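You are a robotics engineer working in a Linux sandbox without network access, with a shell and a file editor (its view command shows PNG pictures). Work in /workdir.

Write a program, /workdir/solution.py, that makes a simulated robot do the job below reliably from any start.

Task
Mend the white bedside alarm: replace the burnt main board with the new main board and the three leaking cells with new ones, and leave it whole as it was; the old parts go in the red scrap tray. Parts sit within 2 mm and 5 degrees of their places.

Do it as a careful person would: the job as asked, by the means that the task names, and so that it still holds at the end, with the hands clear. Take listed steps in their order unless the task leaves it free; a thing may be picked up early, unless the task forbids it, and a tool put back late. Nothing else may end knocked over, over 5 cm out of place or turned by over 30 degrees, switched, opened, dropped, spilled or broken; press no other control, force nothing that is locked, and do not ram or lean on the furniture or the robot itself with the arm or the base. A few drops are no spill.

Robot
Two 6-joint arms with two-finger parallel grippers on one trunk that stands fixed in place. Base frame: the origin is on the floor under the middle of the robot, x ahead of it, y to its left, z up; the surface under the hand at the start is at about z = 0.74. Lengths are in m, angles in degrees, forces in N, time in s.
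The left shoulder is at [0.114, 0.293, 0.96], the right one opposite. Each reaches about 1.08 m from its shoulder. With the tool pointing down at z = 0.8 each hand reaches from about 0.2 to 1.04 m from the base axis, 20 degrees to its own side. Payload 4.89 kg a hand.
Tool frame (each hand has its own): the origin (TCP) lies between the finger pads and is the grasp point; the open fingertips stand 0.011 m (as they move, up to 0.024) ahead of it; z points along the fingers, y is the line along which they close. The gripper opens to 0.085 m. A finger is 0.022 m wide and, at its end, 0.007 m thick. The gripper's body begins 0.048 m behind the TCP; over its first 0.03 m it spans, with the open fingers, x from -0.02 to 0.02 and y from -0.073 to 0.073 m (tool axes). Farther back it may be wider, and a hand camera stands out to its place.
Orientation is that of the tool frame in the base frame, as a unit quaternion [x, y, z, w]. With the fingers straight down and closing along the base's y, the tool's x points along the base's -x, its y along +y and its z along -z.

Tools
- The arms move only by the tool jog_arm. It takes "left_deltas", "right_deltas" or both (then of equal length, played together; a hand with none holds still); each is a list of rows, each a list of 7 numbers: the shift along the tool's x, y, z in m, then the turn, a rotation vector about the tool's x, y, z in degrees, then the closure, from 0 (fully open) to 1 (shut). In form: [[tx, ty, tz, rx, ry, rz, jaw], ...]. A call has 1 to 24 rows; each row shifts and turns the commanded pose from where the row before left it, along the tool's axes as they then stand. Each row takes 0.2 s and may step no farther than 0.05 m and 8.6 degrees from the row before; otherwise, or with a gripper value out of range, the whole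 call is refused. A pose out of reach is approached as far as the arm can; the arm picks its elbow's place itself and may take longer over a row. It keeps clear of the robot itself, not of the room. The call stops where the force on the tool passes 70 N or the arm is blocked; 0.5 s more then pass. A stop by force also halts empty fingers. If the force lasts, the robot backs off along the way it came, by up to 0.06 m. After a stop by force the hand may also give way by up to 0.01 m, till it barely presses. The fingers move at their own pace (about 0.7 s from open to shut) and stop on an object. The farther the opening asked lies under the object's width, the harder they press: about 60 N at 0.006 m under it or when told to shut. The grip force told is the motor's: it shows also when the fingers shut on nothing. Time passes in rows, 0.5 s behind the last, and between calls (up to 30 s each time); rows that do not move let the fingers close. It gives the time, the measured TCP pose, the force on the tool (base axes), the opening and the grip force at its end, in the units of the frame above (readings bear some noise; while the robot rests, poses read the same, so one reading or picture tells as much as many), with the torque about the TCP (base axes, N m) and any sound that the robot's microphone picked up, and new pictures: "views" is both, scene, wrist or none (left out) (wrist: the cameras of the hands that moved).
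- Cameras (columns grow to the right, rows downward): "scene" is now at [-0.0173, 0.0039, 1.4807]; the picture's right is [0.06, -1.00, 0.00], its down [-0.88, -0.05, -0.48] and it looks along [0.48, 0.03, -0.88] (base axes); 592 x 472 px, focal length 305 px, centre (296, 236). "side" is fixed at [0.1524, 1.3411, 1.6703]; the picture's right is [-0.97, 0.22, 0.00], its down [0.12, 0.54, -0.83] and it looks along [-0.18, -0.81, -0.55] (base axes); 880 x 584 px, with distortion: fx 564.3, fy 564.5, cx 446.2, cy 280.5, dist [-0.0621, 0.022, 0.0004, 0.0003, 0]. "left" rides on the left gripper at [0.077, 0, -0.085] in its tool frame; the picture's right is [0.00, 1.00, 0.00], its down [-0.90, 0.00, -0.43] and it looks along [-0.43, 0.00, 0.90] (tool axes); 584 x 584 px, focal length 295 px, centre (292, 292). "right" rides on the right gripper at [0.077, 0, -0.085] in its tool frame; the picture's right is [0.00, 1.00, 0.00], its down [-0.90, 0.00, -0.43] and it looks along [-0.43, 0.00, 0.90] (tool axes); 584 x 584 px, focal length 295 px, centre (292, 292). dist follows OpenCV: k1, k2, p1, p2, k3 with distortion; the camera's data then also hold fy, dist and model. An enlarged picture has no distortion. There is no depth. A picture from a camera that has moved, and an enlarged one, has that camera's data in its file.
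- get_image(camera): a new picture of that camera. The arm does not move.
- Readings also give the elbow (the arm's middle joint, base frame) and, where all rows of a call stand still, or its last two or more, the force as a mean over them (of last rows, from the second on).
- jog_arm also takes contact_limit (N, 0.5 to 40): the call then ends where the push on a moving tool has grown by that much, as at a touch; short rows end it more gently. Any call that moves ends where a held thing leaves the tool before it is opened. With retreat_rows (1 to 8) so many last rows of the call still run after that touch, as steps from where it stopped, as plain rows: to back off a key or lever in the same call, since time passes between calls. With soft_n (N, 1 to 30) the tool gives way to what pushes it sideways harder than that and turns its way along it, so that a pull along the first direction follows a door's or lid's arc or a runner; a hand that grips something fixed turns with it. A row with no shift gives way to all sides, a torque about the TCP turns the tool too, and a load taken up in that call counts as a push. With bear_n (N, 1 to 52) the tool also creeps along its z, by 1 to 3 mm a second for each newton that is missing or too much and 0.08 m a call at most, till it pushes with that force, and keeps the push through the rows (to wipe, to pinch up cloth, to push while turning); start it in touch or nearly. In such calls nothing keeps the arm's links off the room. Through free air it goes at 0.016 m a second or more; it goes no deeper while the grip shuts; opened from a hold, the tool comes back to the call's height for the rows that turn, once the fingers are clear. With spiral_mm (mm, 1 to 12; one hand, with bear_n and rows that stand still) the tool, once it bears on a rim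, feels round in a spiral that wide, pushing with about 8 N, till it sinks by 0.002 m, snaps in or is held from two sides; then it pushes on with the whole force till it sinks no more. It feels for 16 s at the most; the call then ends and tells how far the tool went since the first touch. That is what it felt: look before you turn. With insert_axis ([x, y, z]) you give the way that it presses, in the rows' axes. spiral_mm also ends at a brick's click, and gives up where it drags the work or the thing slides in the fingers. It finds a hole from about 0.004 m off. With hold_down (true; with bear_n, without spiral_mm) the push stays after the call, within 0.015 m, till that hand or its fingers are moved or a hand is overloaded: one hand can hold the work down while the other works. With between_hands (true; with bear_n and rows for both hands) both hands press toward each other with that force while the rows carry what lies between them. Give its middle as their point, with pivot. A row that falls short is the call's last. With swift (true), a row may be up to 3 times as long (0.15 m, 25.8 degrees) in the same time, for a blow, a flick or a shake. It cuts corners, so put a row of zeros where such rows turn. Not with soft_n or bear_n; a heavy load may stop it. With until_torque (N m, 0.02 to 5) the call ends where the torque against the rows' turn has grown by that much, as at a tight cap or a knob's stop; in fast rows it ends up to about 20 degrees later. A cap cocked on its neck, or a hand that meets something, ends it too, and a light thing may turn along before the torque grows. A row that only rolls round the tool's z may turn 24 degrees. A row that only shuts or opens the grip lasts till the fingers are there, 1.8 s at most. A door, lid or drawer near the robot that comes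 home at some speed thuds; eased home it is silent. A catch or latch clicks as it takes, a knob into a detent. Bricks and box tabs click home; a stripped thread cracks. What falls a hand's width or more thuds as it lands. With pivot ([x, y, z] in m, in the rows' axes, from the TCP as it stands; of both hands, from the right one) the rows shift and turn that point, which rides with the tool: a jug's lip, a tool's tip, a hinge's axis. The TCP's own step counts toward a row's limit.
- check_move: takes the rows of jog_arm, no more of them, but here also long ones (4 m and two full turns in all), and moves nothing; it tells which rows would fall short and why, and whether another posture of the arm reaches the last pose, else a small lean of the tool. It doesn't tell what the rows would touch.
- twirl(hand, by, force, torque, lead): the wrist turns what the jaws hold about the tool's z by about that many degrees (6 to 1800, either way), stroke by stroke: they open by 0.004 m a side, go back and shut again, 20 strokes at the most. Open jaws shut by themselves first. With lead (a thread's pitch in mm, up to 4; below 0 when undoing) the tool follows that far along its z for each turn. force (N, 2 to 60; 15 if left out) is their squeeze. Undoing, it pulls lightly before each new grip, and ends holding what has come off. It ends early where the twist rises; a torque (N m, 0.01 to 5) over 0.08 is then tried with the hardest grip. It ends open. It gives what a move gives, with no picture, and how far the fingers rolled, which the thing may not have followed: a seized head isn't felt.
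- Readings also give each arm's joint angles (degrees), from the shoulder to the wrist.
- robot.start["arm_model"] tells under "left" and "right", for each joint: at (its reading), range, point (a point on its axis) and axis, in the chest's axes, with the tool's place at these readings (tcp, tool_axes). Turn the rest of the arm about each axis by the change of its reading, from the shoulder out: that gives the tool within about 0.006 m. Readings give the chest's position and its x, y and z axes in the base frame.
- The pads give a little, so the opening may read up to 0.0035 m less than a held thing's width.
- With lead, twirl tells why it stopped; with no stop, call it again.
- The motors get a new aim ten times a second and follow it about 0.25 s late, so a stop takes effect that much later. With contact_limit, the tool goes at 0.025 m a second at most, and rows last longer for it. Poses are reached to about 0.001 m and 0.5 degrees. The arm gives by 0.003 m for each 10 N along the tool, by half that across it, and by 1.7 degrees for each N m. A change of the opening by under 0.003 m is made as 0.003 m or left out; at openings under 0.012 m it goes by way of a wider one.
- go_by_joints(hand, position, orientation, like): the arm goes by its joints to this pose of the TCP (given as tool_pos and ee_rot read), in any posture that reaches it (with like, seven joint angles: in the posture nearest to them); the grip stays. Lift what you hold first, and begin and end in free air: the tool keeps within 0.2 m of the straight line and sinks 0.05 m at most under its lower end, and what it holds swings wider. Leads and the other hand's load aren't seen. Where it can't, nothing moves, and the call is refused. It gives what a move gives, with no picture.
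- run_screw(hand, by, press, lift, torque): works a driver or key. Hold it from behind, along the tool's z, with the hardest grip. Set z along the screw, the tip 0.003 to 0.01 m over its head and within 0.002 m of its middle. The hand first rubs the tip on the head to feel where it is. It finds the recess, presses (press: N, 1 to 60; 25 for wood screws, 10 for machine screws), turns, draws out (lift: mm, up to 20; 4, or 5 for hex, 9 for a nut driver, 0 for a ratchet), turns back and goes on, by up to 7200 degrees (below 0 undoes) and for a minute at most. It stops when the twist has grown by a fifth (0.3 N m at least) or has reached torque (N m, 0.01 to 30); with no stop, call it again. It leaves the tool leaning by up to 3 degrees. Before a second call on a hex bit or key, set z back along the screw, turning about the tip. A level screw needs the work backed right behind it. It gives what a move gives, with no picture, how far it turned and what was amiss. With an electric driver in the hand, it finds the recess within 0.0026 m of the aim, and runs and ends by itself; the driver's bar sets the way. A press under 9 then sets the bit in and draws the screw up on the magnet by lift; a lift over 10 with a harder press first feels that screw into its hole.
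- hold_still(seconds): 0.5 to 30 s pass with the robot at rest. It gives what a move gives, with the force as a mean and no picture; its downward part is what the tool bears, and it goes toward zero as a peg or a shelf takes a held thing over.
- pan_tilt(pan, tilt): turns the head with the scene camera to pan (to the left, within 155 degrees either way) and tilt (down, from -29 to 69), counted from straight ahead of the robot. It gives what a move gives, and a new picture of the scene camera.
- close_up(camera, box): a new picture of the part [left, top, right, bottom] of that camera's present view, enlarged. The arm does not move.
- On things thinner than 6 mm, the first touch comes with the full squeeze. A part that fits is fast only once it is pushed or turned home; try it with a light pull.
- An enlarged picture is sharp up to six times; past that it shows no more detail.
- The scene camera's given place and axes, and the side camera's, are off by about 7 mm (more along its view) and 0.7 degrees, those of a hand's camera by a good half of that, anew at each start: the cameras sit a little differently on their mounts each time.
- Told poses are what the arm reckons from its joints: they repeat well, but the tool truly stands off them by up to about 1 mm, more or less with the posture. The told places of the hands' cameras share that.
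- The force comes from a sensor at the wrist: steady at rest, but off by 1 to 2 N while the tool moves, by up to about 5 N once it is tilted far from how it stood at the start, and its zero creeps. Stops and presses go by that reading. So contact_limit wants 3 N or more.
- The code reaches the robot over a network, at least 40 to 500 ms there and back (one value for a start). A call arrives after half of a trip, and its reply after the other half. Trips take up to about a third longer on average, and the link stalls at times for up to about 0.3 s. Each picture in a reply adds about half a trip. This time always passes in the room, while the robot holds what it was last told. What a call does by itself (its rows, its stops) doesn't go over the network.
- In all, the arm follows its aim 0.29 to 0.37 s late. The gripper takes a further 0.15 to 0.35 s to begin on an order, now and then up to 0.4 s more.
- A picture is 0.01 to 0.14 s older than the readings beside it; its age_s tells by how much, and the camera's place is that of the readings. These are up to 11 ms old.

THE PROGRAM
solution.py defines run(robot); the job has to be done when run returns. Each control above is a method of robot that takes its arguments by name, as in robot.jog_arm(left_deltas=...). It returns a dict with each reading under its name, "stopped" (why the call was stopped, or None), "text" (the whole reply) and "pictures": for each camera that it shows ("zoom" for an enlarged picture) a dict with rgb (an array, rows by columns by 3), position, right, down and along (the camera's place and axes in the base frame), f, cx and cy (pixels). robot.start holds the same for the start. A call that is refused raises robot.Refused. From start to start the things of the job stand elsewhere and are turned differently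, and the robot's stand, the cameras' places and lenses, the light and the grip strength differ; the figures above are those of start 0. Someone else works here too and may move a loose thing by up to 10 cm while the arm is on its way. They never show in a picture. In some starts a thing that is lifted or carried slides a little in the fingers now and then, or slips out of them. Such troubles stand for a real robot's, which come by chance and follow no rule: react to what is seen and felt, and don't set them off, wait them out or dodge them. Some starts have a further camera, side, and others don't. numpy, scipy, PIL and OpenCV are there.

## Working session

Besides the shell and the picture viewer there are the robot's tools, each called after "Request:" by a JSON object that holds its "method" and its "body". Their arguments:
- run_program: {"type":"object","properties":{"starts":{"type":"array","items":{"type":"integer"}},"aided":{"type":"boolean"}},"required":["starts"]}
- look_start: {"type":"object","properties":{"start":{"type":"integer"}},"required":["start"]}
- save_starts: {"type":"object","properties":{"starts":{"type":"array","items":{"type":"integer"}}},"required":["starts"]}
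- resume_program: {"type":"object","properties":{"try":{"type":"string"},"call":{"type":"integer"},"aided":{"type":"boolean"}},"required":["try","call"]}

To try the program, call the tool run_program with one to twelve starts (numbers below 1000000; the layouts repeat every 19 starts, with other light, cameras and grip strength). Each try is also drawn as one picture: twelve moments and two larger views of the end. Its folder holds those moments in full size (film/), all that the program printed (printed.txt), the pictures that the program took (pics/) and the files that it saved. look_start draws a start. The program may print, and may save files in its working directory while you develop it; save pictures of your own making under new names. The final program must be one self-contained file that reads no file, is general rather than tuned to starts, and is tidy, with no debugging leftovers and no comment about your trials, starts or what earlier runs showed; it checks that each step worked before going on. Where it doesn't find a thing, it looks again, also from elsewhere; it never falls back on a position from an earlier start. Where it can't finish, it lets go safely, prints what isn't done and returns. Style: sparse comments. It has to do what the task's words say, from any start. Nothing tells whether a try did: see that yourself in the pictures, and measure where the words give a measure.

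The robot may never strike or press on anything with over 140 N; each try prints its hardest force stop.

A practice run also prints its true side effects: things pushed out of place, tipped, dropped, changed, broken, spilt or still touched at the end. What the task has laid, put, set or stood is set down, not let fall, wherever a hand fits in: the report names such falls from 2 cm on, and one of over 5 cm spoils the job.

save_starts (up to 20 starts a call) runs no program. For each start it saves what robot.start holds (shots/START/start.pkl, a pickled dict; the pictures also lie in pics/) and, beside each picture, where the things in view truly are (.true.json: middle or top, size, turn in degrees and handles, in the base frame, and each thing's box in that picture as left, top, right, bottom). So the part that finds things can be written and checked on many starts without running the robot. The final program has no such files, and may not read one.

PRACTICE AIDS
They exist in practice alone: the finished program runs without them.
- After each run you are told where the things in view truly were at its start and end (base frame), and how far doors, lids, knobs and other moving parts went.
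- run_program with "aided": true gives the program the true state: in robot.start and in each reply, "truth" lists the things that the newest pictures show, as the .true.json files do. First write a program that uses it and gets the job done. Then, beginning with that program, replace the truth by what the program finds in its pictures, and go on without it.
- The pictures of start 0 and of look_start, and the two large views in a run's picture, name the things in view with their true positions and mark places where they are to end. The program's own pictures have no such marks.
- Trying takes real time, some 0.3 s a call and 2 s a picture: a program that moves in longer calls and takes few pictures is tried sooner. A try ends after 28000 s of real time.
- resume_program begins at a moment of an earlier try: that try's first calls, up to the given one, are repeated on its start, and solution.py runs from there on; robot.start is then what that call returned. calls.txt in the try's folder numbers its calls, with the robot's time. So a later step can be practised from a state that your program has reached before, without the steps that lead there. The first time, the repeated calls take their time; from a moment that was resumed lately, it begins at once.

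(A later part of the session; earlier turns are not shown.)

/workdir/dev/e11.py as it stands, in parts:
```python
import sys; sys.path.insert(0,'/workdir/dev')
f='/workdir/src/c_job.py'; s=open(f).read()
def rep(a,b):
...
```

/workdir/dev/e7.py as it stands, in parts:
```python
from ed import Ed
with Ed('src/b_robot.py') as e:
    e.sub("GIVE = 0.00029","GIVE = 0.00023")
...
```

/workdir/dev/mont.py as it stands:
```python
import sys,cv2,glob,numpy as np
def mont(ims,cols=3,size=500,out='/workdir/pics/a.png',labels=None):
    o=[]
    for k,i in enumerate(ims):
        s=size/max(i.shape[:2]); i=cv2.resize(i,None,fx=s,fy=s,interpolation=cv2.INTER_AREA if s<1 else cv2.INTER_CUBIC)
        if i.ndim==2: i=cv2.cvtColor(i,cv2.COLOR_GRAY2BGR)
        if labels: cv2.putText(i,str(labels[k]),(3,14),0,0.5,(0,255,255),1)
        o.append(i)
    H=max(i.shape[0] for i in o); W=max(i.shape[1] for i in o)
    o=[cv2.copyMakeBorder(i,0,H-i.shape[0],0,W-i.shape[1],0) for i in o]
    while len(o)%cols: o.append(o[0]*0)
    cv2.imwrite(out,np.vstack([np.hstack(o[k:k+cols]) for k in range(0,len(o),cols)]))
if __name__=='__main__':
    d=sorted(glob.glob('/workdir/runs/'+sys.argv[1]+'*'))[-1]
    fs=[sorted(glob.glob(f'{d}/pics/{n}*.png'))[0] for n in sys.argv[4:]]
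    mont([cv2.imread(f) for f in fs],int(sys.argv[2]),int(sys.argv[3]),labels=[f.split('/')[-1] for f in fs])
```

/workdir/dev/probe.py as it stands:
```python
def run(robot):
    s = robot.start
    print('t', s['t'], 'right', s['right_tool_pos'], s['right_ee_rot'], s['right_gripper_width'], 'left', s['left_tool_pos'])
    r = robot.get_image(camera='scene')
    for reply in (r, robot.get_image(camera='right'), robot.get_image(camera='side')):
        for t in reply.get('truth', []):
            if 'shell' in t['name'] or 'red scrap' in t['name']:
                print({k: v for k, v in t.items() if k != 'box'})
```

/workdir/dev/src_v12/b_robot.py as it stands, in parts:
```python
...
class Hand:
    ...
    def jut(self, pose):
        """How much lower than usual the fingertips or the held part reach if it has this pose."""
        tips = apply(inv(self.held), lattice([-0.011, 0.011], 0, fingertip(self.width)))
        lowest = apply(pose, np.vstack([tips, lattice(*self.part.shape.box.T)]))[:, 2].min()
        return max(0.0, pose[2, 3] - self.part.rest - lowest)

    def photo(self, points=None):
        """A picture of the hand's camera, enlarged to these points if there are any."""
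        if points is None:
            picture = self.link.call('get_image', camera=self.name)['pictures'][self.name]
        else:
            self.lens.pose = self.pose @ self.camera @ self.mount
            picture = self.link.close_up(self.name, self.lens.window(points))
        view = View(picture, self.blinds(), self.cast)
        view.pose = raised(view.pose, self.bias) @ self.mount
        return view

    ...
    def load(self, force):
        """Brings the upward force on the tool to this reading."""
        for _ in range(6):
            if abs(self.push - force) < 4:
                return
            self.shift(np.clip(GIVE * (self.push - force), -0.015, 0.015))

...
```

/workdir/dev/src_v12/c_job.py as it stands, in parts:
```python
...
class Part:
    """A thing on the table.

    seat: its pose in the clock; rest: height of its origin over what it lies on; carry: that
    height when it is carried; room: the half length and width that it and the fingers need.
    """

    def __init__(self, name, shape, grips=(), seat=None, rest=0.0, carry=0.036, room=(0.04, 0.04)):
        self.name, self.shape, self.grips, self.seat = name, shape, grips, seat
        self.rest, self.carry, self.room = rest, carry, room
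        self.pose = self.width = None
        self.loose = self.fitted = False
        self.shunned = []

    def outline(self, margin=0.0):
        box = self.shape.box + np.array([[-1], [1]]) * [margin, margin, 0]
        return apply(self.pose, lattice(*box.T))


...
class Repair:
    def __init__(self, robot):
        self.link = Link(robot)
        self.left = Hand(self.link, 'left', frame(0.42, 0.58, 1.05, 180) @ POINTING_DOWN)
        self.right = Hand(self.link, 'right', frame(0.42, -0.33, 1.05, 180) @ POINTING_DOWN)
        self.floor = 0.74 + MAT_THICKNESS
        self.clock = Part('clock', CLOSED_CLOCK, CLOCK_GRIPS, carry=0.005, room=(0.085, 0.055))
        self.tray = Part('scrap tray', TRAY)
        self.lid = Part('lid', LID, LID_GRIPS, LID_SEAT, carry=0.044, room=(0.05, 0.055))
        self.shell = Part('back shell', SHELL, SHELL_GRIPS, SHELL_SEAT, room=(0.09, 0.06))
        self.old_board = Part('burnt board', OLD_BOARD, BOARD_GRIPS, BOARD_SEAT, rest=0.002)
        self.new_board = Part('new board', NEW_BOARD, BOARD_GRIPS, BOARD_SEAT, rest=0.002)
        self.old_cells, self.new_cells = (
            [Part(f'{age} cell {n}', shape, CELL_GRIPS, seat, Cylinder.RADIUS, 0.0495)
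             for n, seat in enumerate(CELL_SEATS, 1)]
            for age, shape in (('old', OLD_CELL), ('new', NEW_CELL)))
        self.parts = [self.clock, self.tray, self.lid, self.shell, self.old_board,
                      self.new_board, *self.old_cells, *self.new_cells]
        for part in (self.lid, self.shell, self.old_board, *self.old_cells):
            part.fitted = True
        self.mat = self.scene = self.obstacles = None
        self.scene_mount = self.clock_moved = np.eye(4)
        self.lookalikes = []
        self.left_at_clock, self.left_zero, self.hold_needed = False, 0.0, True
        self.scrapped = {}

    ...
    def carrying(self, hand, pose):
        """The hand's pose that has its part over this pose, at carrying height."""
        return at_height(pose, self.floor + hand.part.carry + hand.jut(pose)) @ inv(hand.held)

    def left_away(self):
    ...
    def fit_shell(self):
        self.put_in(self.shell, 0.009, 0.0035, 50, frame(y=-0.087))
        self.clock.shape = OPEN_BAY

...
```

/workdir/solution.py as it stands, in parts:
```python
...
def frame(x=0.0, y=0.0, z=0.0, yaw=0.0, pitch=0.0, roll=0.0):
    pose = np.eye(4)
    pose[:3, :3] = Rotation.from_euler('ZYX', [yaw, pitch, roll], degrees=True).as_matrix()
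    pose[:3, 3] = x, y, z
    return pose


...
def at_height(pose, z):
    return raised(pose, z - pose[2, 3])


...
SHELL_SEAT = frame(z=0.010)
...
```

```bash
cd /workdir && python3 - <<'E'
import glob,cv2,json,sys
sys.path.insert(0,'dev')
from mont import mont
d='runs/071_start317'
fs=[f for f in sorted(glob.glob(d+'/pics/*.png')) if int(f.split('/')[-1][:3])>0]
calls=[l.split() for l in open(d+'/calls.txt')]
pc=[c for c in calls if c[3] in('close_up','get_image','pan_tilt')]
print(len(fs),len(pc))
sel=[(f,c) for f,c in zip(fs,pc) if int(f.split('/')[-1][:3])>=405]
for f,c in sel: print(f.split('/')[-1],c,[round(v,3) for v in json.load(open(f[:-4]+'.json'))['position']])
mont([cv2.imread(f) for f,c in sel],6,250,out='pics/a.png',labels=[f.split('/')[-1][:3]+' c'+c[0] for f,c in sel])
E
```

```text
89 89
412_zoom.png ['363', '799.9', 's', 'close_up'] [0.464, 0.075, 0.915]
414_zoom.png ['365', '802.5', 's', 'close_up'] [0.411, 0.096, 0.915]
421_zoom.png ['372', '818.4', 's', 'close_up'] [0.447, 0.134, 0.903]
422_zoom.png ['373', '819.5', 's', 'close_up'] [0.447, 0.134, 0.903]
433_zoom.png ['383', '837.4', 's', 'close_up'] [0.488, -0.03, 0.915]
435_zoom.png ['385', '840.1', 's', 'close_up'] [0.532, -0.069, 0.914]
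441_zoom.png ['391', '853.0', 's', 'close_up'] [0.503, 0.047, 0.903]
443_zoom.png ['393', '855.9', 's', 'close_up'] [0.561, 0.07, 0.903]
451_zoom.png ['401', '872.0', 's', 'close_up'] [0.478, 0.129, 0.914]
454_zoom.png ['403', '874.7', 's', 'close_up'] [0.452, 0.073, 0.915]
461_zoom.png ['410', '888.9', 's', 'close_up'] [0.504, 0.046, 0.903]
462_right.png ['411', '890.0', 's', 'get_image'] [0.504, 0.046, 0.903]
464_zoom.png ['413', '893.0', 's', 'close_up'] [0.575, 0.007, 0.903]
465_right.png ['414', '894.2', 's', 'get_image'] [0.575, 0.007, 0.903]
467_zoom.png ['416', '898.6', 's', 'close_up'] [-0.013, 0.0, 1.485]
468_zoom.png ['417', '899.3', 's', 'close_up'] [-0.013, 0.0, 1.485]
469_zoom.png ['418', '899.9', 's', 'close_up'] [-0.013, 0.0, 1.485]
471_zoom.png ['420', '904.3', 's', 'close_up'] [0.55, 0.064, 0.903]
473_zoom.png ['422', '907.3', 's', 'close_up'] [0.606, 0.087, 0.902]
482_zoom.png ['430', '923.8', 's', 'close_up'] [0.448, 0.095, 0.914]
484_zoom.png ['432', '926.5', 's', 'close_up'] [0.508, 0.076, 0.914]
490_zoom.png ['438', '939.1', 's', 'close_up'] [0.55, 0.065, 0.903]
492_zoom.png ['440', '942.0', 's', 'close_up'] [0.605, 0.088, 0.903]
506_zoom.png ['454', '966.8', 's', 'close_up'] [0.573, -0.146, 0.937]
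509_zoom.png ['456', '971.7', 's', 'close_up'] [0.592, 0.12, 0.945]
```

View /workdir/pics/a.png

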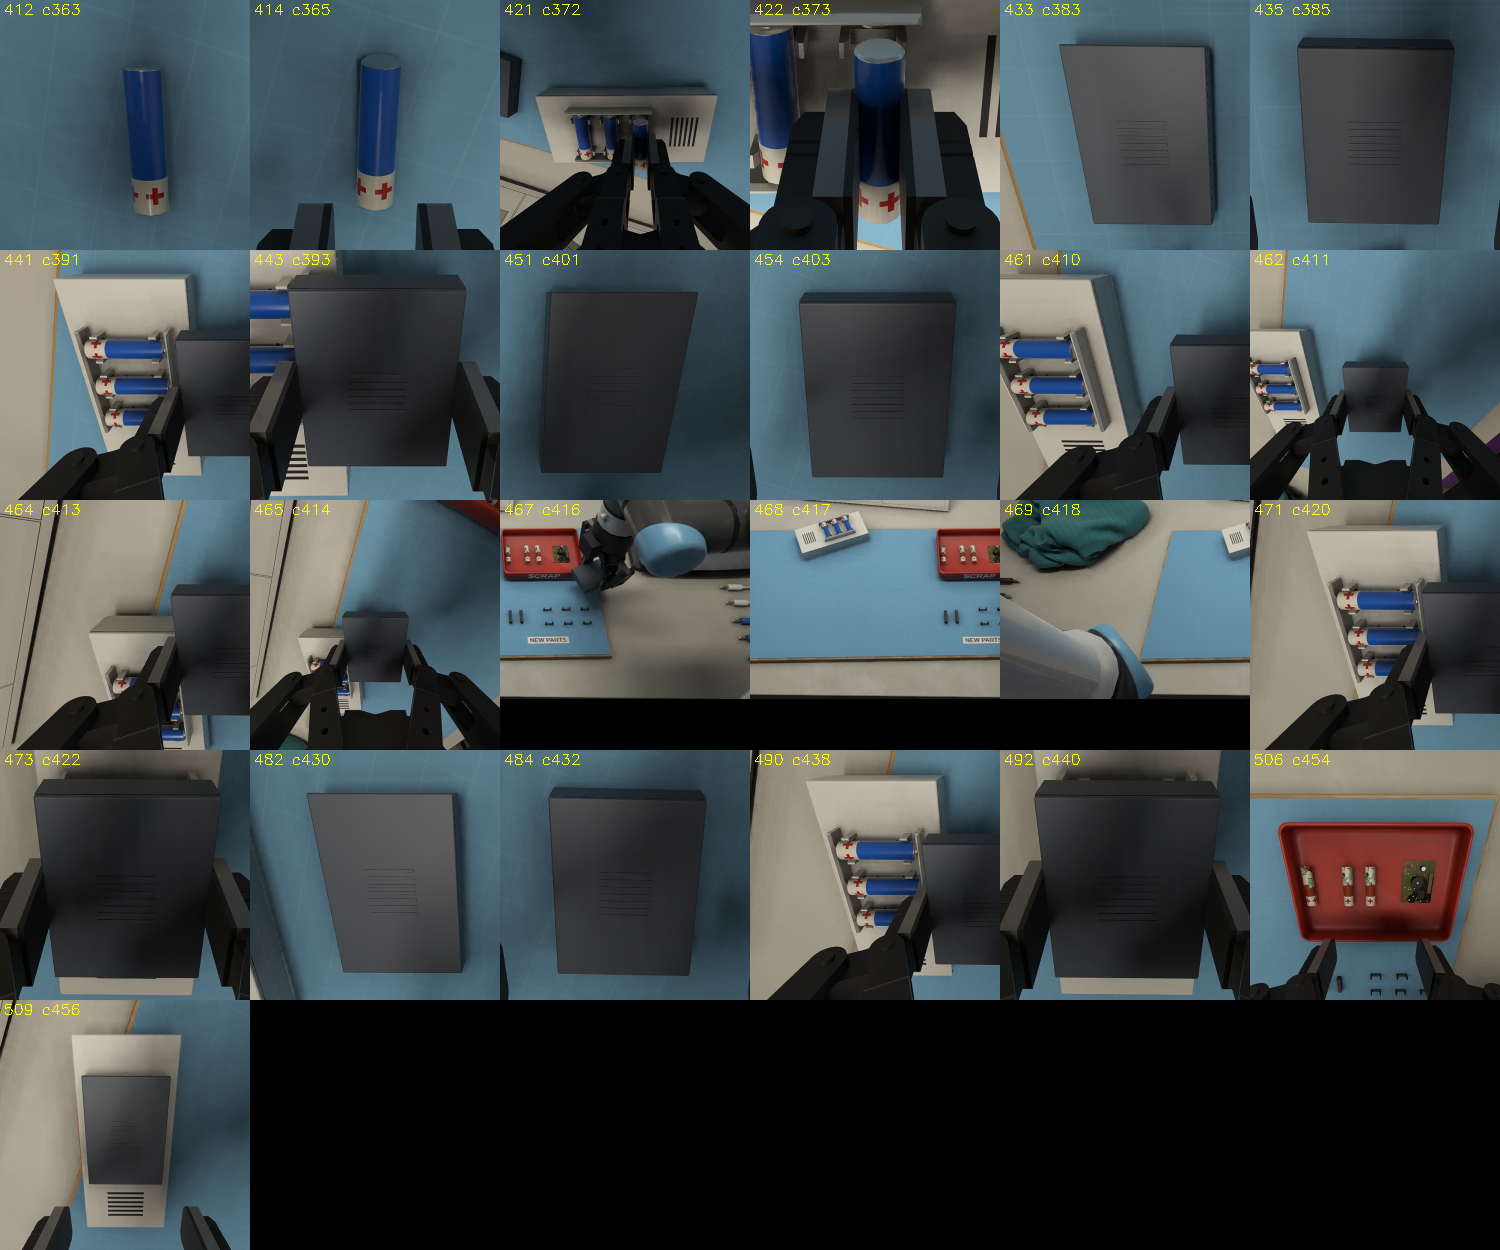

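```bash
cd /workdir && sed -i "s/if 'shell' in t\['name'\] or 'red scrap' in t\['name'\]:/if 'shell' in t['name'] or 'lid' in t['name']:/; s/, robot.get_image(camera='side'))/)/" dev/probe.py && cat dev/probe.py && cp dev/probe.py solution.py
```

```text
def run(robot):
    s = robot.start
    print('t', s['t'], 'right', s['right_tool_pos'], s['right_ee_rot'], s['right_gripper_width'], 'left', s['left_tool_pos'])
    r = robot.get_image(camera='scene')
    for reply in (r, robot.get_image(camera='right')):
        for t in reply.get('truth', []):
            if 'shell' in t['name'] or 'lid' in t['name']:
                print({k: v for k, v in t.items() if k != 'box'})
```

Request:
{"method": "resume_program", "body": {"try": "071_start317", "call": 391, "aided": true}}

```text
start 317: the program ran to its end; ended at 855 s after 2 calls; force stops 0; side effects: ck lid is still touched; picture: runs/076_start317/film.png
truly, at the start (base frame, m): clock front case middle [0.529, 0.151, 0.759], turned -68.0 degrees; new main board middle [0.372, -0.087, 0.764], turned -88.0 degrees; clock back shell middle [0.527, 0.15, 0.775], turned -68.0 degrees; new cell middle [0.329, -0.164, 0.756], turned 30.0 degrees; new cell middle [0.437, 0.023, 0.756], turned -163.0 degrees; new cell middle [0.318, -0.246, 0.756], turned 134.0 degrees; battery bay lid middle [0.532, 0.137, 0.785], turned -68.0 degrees; red scrap tray top [0.524, -0.148, 0.755], turned -88.0 degrees; scrap tray middle [0.524, -0.148, 0.764], turned -88.0 degrees; teal t-shirt middle [0.594, 0.587, 0.776], its own corners (two of the hem, then the upper outer ends) [[0.539, 0.542, 0.741], [0.576, 0.658, 0.741], [0.517, 0.587, 0.744], [0.618, 0.507, 0.741]], the middle of its top edge [0.553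, 0.507, 0.762], 14% lying open; project board middle [0.443, 0.055, 0.75], turned -88.0 degrees; leaflet middle [0.779, 0.107, 0.873], turned -96.0 degrees
truly, at the end (base frame, m): clock front case middle [0.527, 0.154, 0.759], turned -67.0 degrees; new main board middle [0.517, 0.174, 0.767], turned -67.0 degrees; clock back shell middle [0.525, 0.153, 0.775], turned -67.0 degrees; new cell middle [0.54, 0.118, 0.784], turned -68.0 degrees; new cell middle [0.521, 0.163, 0.784], turned -67.0 degrees; new cell middle [0.53, 0.14, 0.784], turned -67.0 degrees; battery bay lid middle [0.474, 0.118, 0.796], turned -67.0 degrees; burnt main board middle [0.529, -0.193, 0.76], turned 1.0 degrees; leaking cell middle [0.524, -0.142, 0.76], turned 92.0 degrees; leaking cell middle [0.524, -0.118, 0.76], turned 91.0 degrees; leaking cell middle [0.522, -0.076, 0.76], turned -88.0 degrees; red scrap tray top [0.524, -0.148, 0.755], turned -88.0 degrees; project board middle [0.444, 0.055, 0.75], turned -88.0 degrees; scrap tray middle [0.524, -0.148, 0.764], turned -88.0 degrees; leaflet middle [0.779, 0.107, 0.873], turned -96.0 degrees; teal t-shirt middle [0.594, 0.587, 0.776], its own corners (two of the hem, then the upper outer ends) [[0.539, 0.542, 0.741], [0.576, 0.658, 0.741], [0.517, 0.587, 0.744], [0.618, 0.507, 0.741]], the middle of its top edge [0.553, 0.507, 0.762], 14% lying open
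t 853.0 right [0.4736, 0.118, 0.8178] [0.833, -0.553, 0.0, -0.002] 0.0553 left [0.4197, 0.5801, 1.0501]
{'name': 'clock back shell', 'centre': [0.525, 0.153, 0.775], 'size': [0.15, 0.07, 0.028], 'yaw': -67.0, 'tilt': 0, 'foot_top_z': [0.761, 0.789]}
{'name': 'battery bay lid', 'centre': [0.474, 0.118, 0.796], 'size': [0.075, 0.055, 0.015], 'yaw': -67.0, 'tilt': 0, 'foot_top_z': [0.788, 0.804]}
{'name': 'clock back shell', 'centre': [0.525, 0.153, 0.775], 'size': [0.15, 0.07, 0.028], 'yaw': -67.0, 'tilt': 0, 'foot_top_z': [0.761, 0.789]}
{'name': 'battery bay lid', 'centre': [0.474, 0.118, 0.796], 'size': [0.075, 0.055, 0.015], 'yaw': -67.0, 'tilt': 0, 'foot_top_z': [0.788, 0.804]}
```

```bash
cd /workdir && python3 - <<'E'
def sub(path, old, new):
    s = open(path).read()
    assert s.count(old) == 1, (path, old, s.count(old))
    open(path, 'w').write(s.replace(old, new))

sub('src/b_robot.py', '''    def photo(self, points=None):''', '''    def droop(self):
        """How far the held part may hang down because it is held by its end."""
        return 0.009 if abs(inv(self.held)[0, 3]) > 0.05 else 0.0

    def photo(self, points=None):''')
sub('src/c_job.py', '''        return at_height(pose, self.floor + hand.part.carry + hand.jut(pose)) @ inv(hand.held)
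''', '''        height = hand.part.carry + hand.jut(pose) + hand.droop()
        return at_height(pose, self.floor + height) @ inv(hand.held)
''')
sub('src/c_job.py', "LID_SEAT, carry=0.044, room", "LID_SEAT, carry=0.0495, room")
sub('src/c_job.py', "SHELL_GRIPS, SHELL_SEAT, room", "SHELL_GRIPS, SHELL_SEAT, carry=0.04, room")
sub('src/c_job.py', "frame(y=-0.087)", "frame(y=-0.089)")
sub('src/c_job.py', '''    height when it is carried; room: the half length and width that it and the fingers need.
''', '''    height when it is carried, enough to clear the other things if it slides in the fingers;
    room: the half length and width that it and the fingers need.
''')
E
python3 dev/build.py && cp solution.py dev/solution_v13.py && diff dev/solution_v12.py dev/solution_v13.py
cat > dev/probe2.py <<'E'
import numpy as np
from scipy.spatial.transform import Rotation
def run(robot):
    s = robot.start
    R = Rotation.from_quat(s['right_ee_rot']).as_matrix()
    lid = s['right_gripper_width'] < 0.06
    jaw = 1 - ((0.055 if lid else 0.07) - 0.011) / 0.0855
    up = R.T @ [0, 0, 0.0055 if lid else 0.013]
    way, n = (np.array([0, -0.06, 0]), 2) if lid else (R.T @ [0.0823, 0.309, 0], 9)
    still = [[0] * 6 + [jaw]] * 2
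    robot.jog_arm(right_deltas=[[*map(float, up), 0, 0, 0, jaw]] + still)
    robot.jog_arm(right_deltas=[[*map(float, way / n), 0, 0, 0, jaw]] * n + still)
    for reply in (robot.get_image(camera='scene'), robot.get_image(camera='right')):
        for t in reply.get('truth', []):
            if any(k in t['name'] for k in ('shell', 'lid', 'red scrap')):
                print({k: v for k, v in t.items() if k not in ('box', 'size')})
E
cp dev/probe2.py solution.py
```

```text
1738 lines
632a633,636
>     def droop(self):
>         """How far the held part may hang down because it is held by its end."""
>         return 0.009 if abs(inv(self.held)[0, 3]) > 0.05 else 0.0
> 
749c753,754
<     height when it is carried; room: the half length and width that it and the fingers need.
---
>     height when it is carried, enough to clear the other things if it slides in the fingers;
>     room: the half length and width that it and the fingers need.
824,825c829,830
<         self.lid = Part('lid', LID, LID_GRIPS, LID_SEAT, carry=0.044, room=(0.05, 0.055))
<         self.shell = Part('back shell', SHELL, SHELL_GRIPS, SHELL_SEAT, room=(0.09, 0.06))
---
>         self.lid = Part('lid', LID, LID_GRIPS, LID_SEAT, carry=0.0495, room=(0.05, 0.055))
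>         self.shell = Part('back shell', SHELL, SHELL_GRIPS, SHELL_SEAT, carry=0.04, room=(0.09, 0.06))
860c865,866
<         return at_height(pose, self.floor + hand.part.carry + hand.jut(pose)) @ inv(hand.held)
---
>         height = hand.part.carry + hand.jut(pose) + hand.droop()
>         return at_height(pose, self.floor + height) @ inv(hand.held)
1668c1674
<         self.put_in(self.shell, 0.009, 0.0035, 50, frame(y=-0.087))
---
>         self.put_in(self.shell, 0.009, 0.0035, 50, frame(y=-0.089))
```

Request:
{"method": "resume_program", "body": {"try": "071_start317", "call": 391, "aided": true}}

```text
start 317: the program ran to its end; ended at 858 s after 4 calls; force stops 0; side effects: ck lid is still touched; picture: runs/077_start317/film.png
truly, at the start (base frame, m): clock front case middle [0.529, 0.151, 0.759], turned -68.0 degrees; new main board middle [0.372, -0.087, 0.764], turned -88.0 degrees; clock back shell middle [0.527, 0.15, 0.775], turned -68.0 degrees; new cell middle [0.329, -0.164, 0.756], turned 30.0 degrees; new cell middle [0.437, 0.023, 0.756], turned -163.0 degrees; new cell middle [0.318, -0.246, 0.756], turned 134.0 degrees; battery bay lid middle [0.532, 0.137, 0.785], turned -68.0 degrees; red scrap tray top [0.524, -0.148, 0.755], turned -88.0 degrees; scrap tray middle [0.524, -0.148, 0.764], turned -88.0 degrees; teal t-shirt middle [0.594, 0.587, 0.776], its own corners (two of the hem, then the upper outer ends) [[0.539, 0.542, 0.741], [0.576, 0.658, 0.741], [0.517, 0.587, 0.744], [0.618, 0.507, 0.741]], the middle of its top edge [0.553, 0.507, 0.762], 14% lying open; project board middle [0.443, 0.055, 0.75], turned -88.0 degrees; leaflet middle [0.779, 0.107, 0.873], turned -96.0 degrees
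truly, at the end (base frame, m): clock front case middle [0.527, 0.154, 0.759], turned -67.0 degrees; clock back shell middle [0.525, 0.153, 0.775], turned -67.0 degrees; new cell middle [0.54, 0.118, 0.784], turned -68.0 degrees; new cell middle [0.521, 0.163, 0.784], turned -67.0 degrees; new cell middle [0.53, 0.14, 0.784], turned -67.0 degrees; battery bay lid middle [0.529, 0.141, 0.802], turned -67.0 degrees; leaking cell middle [0.524, -0.142, 0.76], turned 92.0 degrees; leaking cell middle [0.524, -0.118, 0.76], turned 91.0 degrees; leaking cell middle [0.522, -0.076, 0.76], turned -88.0 degrees; red scrap tray top [0.524, -0.148, 0.755], turned -88.0 degrees; project board middle [0.444, 0.055, 0.75], turned -88.0 degrees; leaflet middle [0.779, 0.107, 0.873], turned -96.0 degrees; scrap tray middle [0.524, -0.148, 0.764], turned -88.0 degrees; teal t-shirt middle [0.594, 0.587, 0.776], its own corners (two of the hem, then the upper outer ends) [[0.539, 0.542, 0.741], [0.576, 0.658, 0.741], [0.517, 0.587, 0.744], [0.618, 0.507, 0.741]], the middle of its top edge [0.553, 0.507, 0.762], 14% lying open; banana plug middle [0.416, 0.698, 0.746], turned 180.0 degrees; banana plug middle [0.454, 0.698, 0.746], turned 180.0 degrees
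{'name': 'clock back shell', 'centre': [0.525, 0.153, 0.775], 'yaw': -67.0, 'tilt': 0, 'foot_top_z': [0.761, 0.789]}
{'name': 'battery bay lid', 'centre': [0.529, 0.141, 0.802], 'yaw': -67.0, 'tilt': 0, 'foot_top_z': [0.794, 0.809]}
{'name': 'red scrap tray', 'top': [0.524, -0.148, 0.755], 'yaw': -88.0}
{'name': 'clock back shell', 'centre': [0.525, 0.153, 0.775], 'yaw': -67.0, 'tilt': 0, 'foot_top_z': [0.761, 0.789]}
{'name': 'battery bay lid', 'centre': [0.529, 0.141, 0.802], 'yaw': -67.0, 'tilt': 0, 'foot_top_z': [0.794, 0.809]}
{'name': 'red scrap tray', 'top': [0.524, -0.148, 0.755], 'yaw': -88.0}
```

Request:
{"method": "resume_program", "body": {"try": "072_start352", "call": 156, "aided": true}}

```text
start 352: the program ran to its end; ended at 307 s after 4 calls; force stops 0; side effects: ck back is still touched; picture: runs/078_start352/film.png
truly, at the start (base frame, m): clock front case middle [0.503, 0.149, 0.759], turned -122.0 degrees; new main board middle [0.501, 0.022, 0.764], turned -90.0 degrees; clock back shell middle [0.501, 0.15, 0.775], turned -122.0 degrees; new cell middle [0.377, -0.075, 0.745], turned -9.0 degrees; new cell middle [0.456, -0.023, 0.756], turned 179.0 degrees; new cell middle [0.464, -0.141, 0.756], turned 175.0 degrees; battery bay lid middle [0.494, 0.138, 0.785], turned -122.0 degrees; red scrap tray top [0.651, -0.043, 0.755], turned -90.0 degrees; scrap tray middle [0.651, -0.043, 0.764], turned -90.0 degrees; project board middle [0.577, 0.162, 0.75], turned -90.0 degrees; teal t-shirt middle [0.744, 0.687, 0.776], its own corners (two of the hem, then the upper outer ends) [[0.689, 0.642, 0.741], [0.726, 0.758, 0.741], [0.667, 0.687, 0.744], [0.768, 0.607, 0.741]], the middle of its top edge [0.703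, 0.607, 0.762], 14% lying open
truly, at the end (base frame, m): clock front case middle [0.506, 0.152, 0.759], turned -122.0 degrees; new main board middle [0.501, 0.022, 0.764], turned -90.0 degrees; clock back shell middle [0.655, 0.161, 0.809], turned -122.0 degrees; new cell middle [0.377, -0.075, 0.745], turned -9.0 degrees; new cell middle [0.456, -0.022, 0.756], turned 179.0 degrees; new cell middle [0.464, -0.141, 0.756], turned 175.0 degrees; battery bay lid middle [0.471, 0.357, 0.758], turned -122.0 degrees; burnt main board middle [0.516, 0.171, 0.767], turned -122.0 degrees; leaking cell middle [0.649, -0.036, 0.76], turned -90.0 degrees; leaking cell middle [0.65, -0.013, 0.76], turned -90.0 degrees; leaking cell middle [0.652, 0.016, 0.76], turned -92.0 degrees; red scrap tray top [0.651, -0.043, 0.755], turned -90.0 degrees; project board middle [0.577, 0.162, 0.75], turned -90.0 degrees; leaflet middle [0.943, 0.269, 0.873], turned -94.0 degrees; scrap tray middle [0.651, -0.043, 0.764], turned -90.0 degrees; banana plug middle [0.406, 0.798, 0.746], turned -180.0 degrees
{'name': 'clock back shell', 'centre': [0.655, 0.161, 0.809], 'yaw': -122.0, 'tilt': 4, 'foot_top_z': [0.789, 0.829]}
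{'name': 'battery bay lid', 'centre': [0.471, 0.357, 0.758], 'yaw': -122.0, 'tilt': 0, 'foot_top_z': [0.751, 0.766]}
{'name': 'red scrap tray', 'top': [0.651, -0.043, 0.755], 'yaw': -90.0}
{'name': 'clock back shell', 'centre': [0.655, 0.161, 0.809], 'yaw': -122.0, 'tilt': 4, 'foot_top_z': [0.789, 0.829]}
{'name': 'battery bay lid', 'centre': [0.471, 0.357, 0.758], 'yaw': -122.0, 'tilt': 0, 'foot_top_z': [0.751, 0.766]}
{'name': 'red scrap tray', 'top': [0.651, -0.043, 0.755], 'yaw': -90.0}
```

```bash
cd /workdir && cp dev/solution_v13.py solution.py && wc -l solution.py && awk 'length>110' solution.py | wc -l
```

```text
1738 solution.py
0
```

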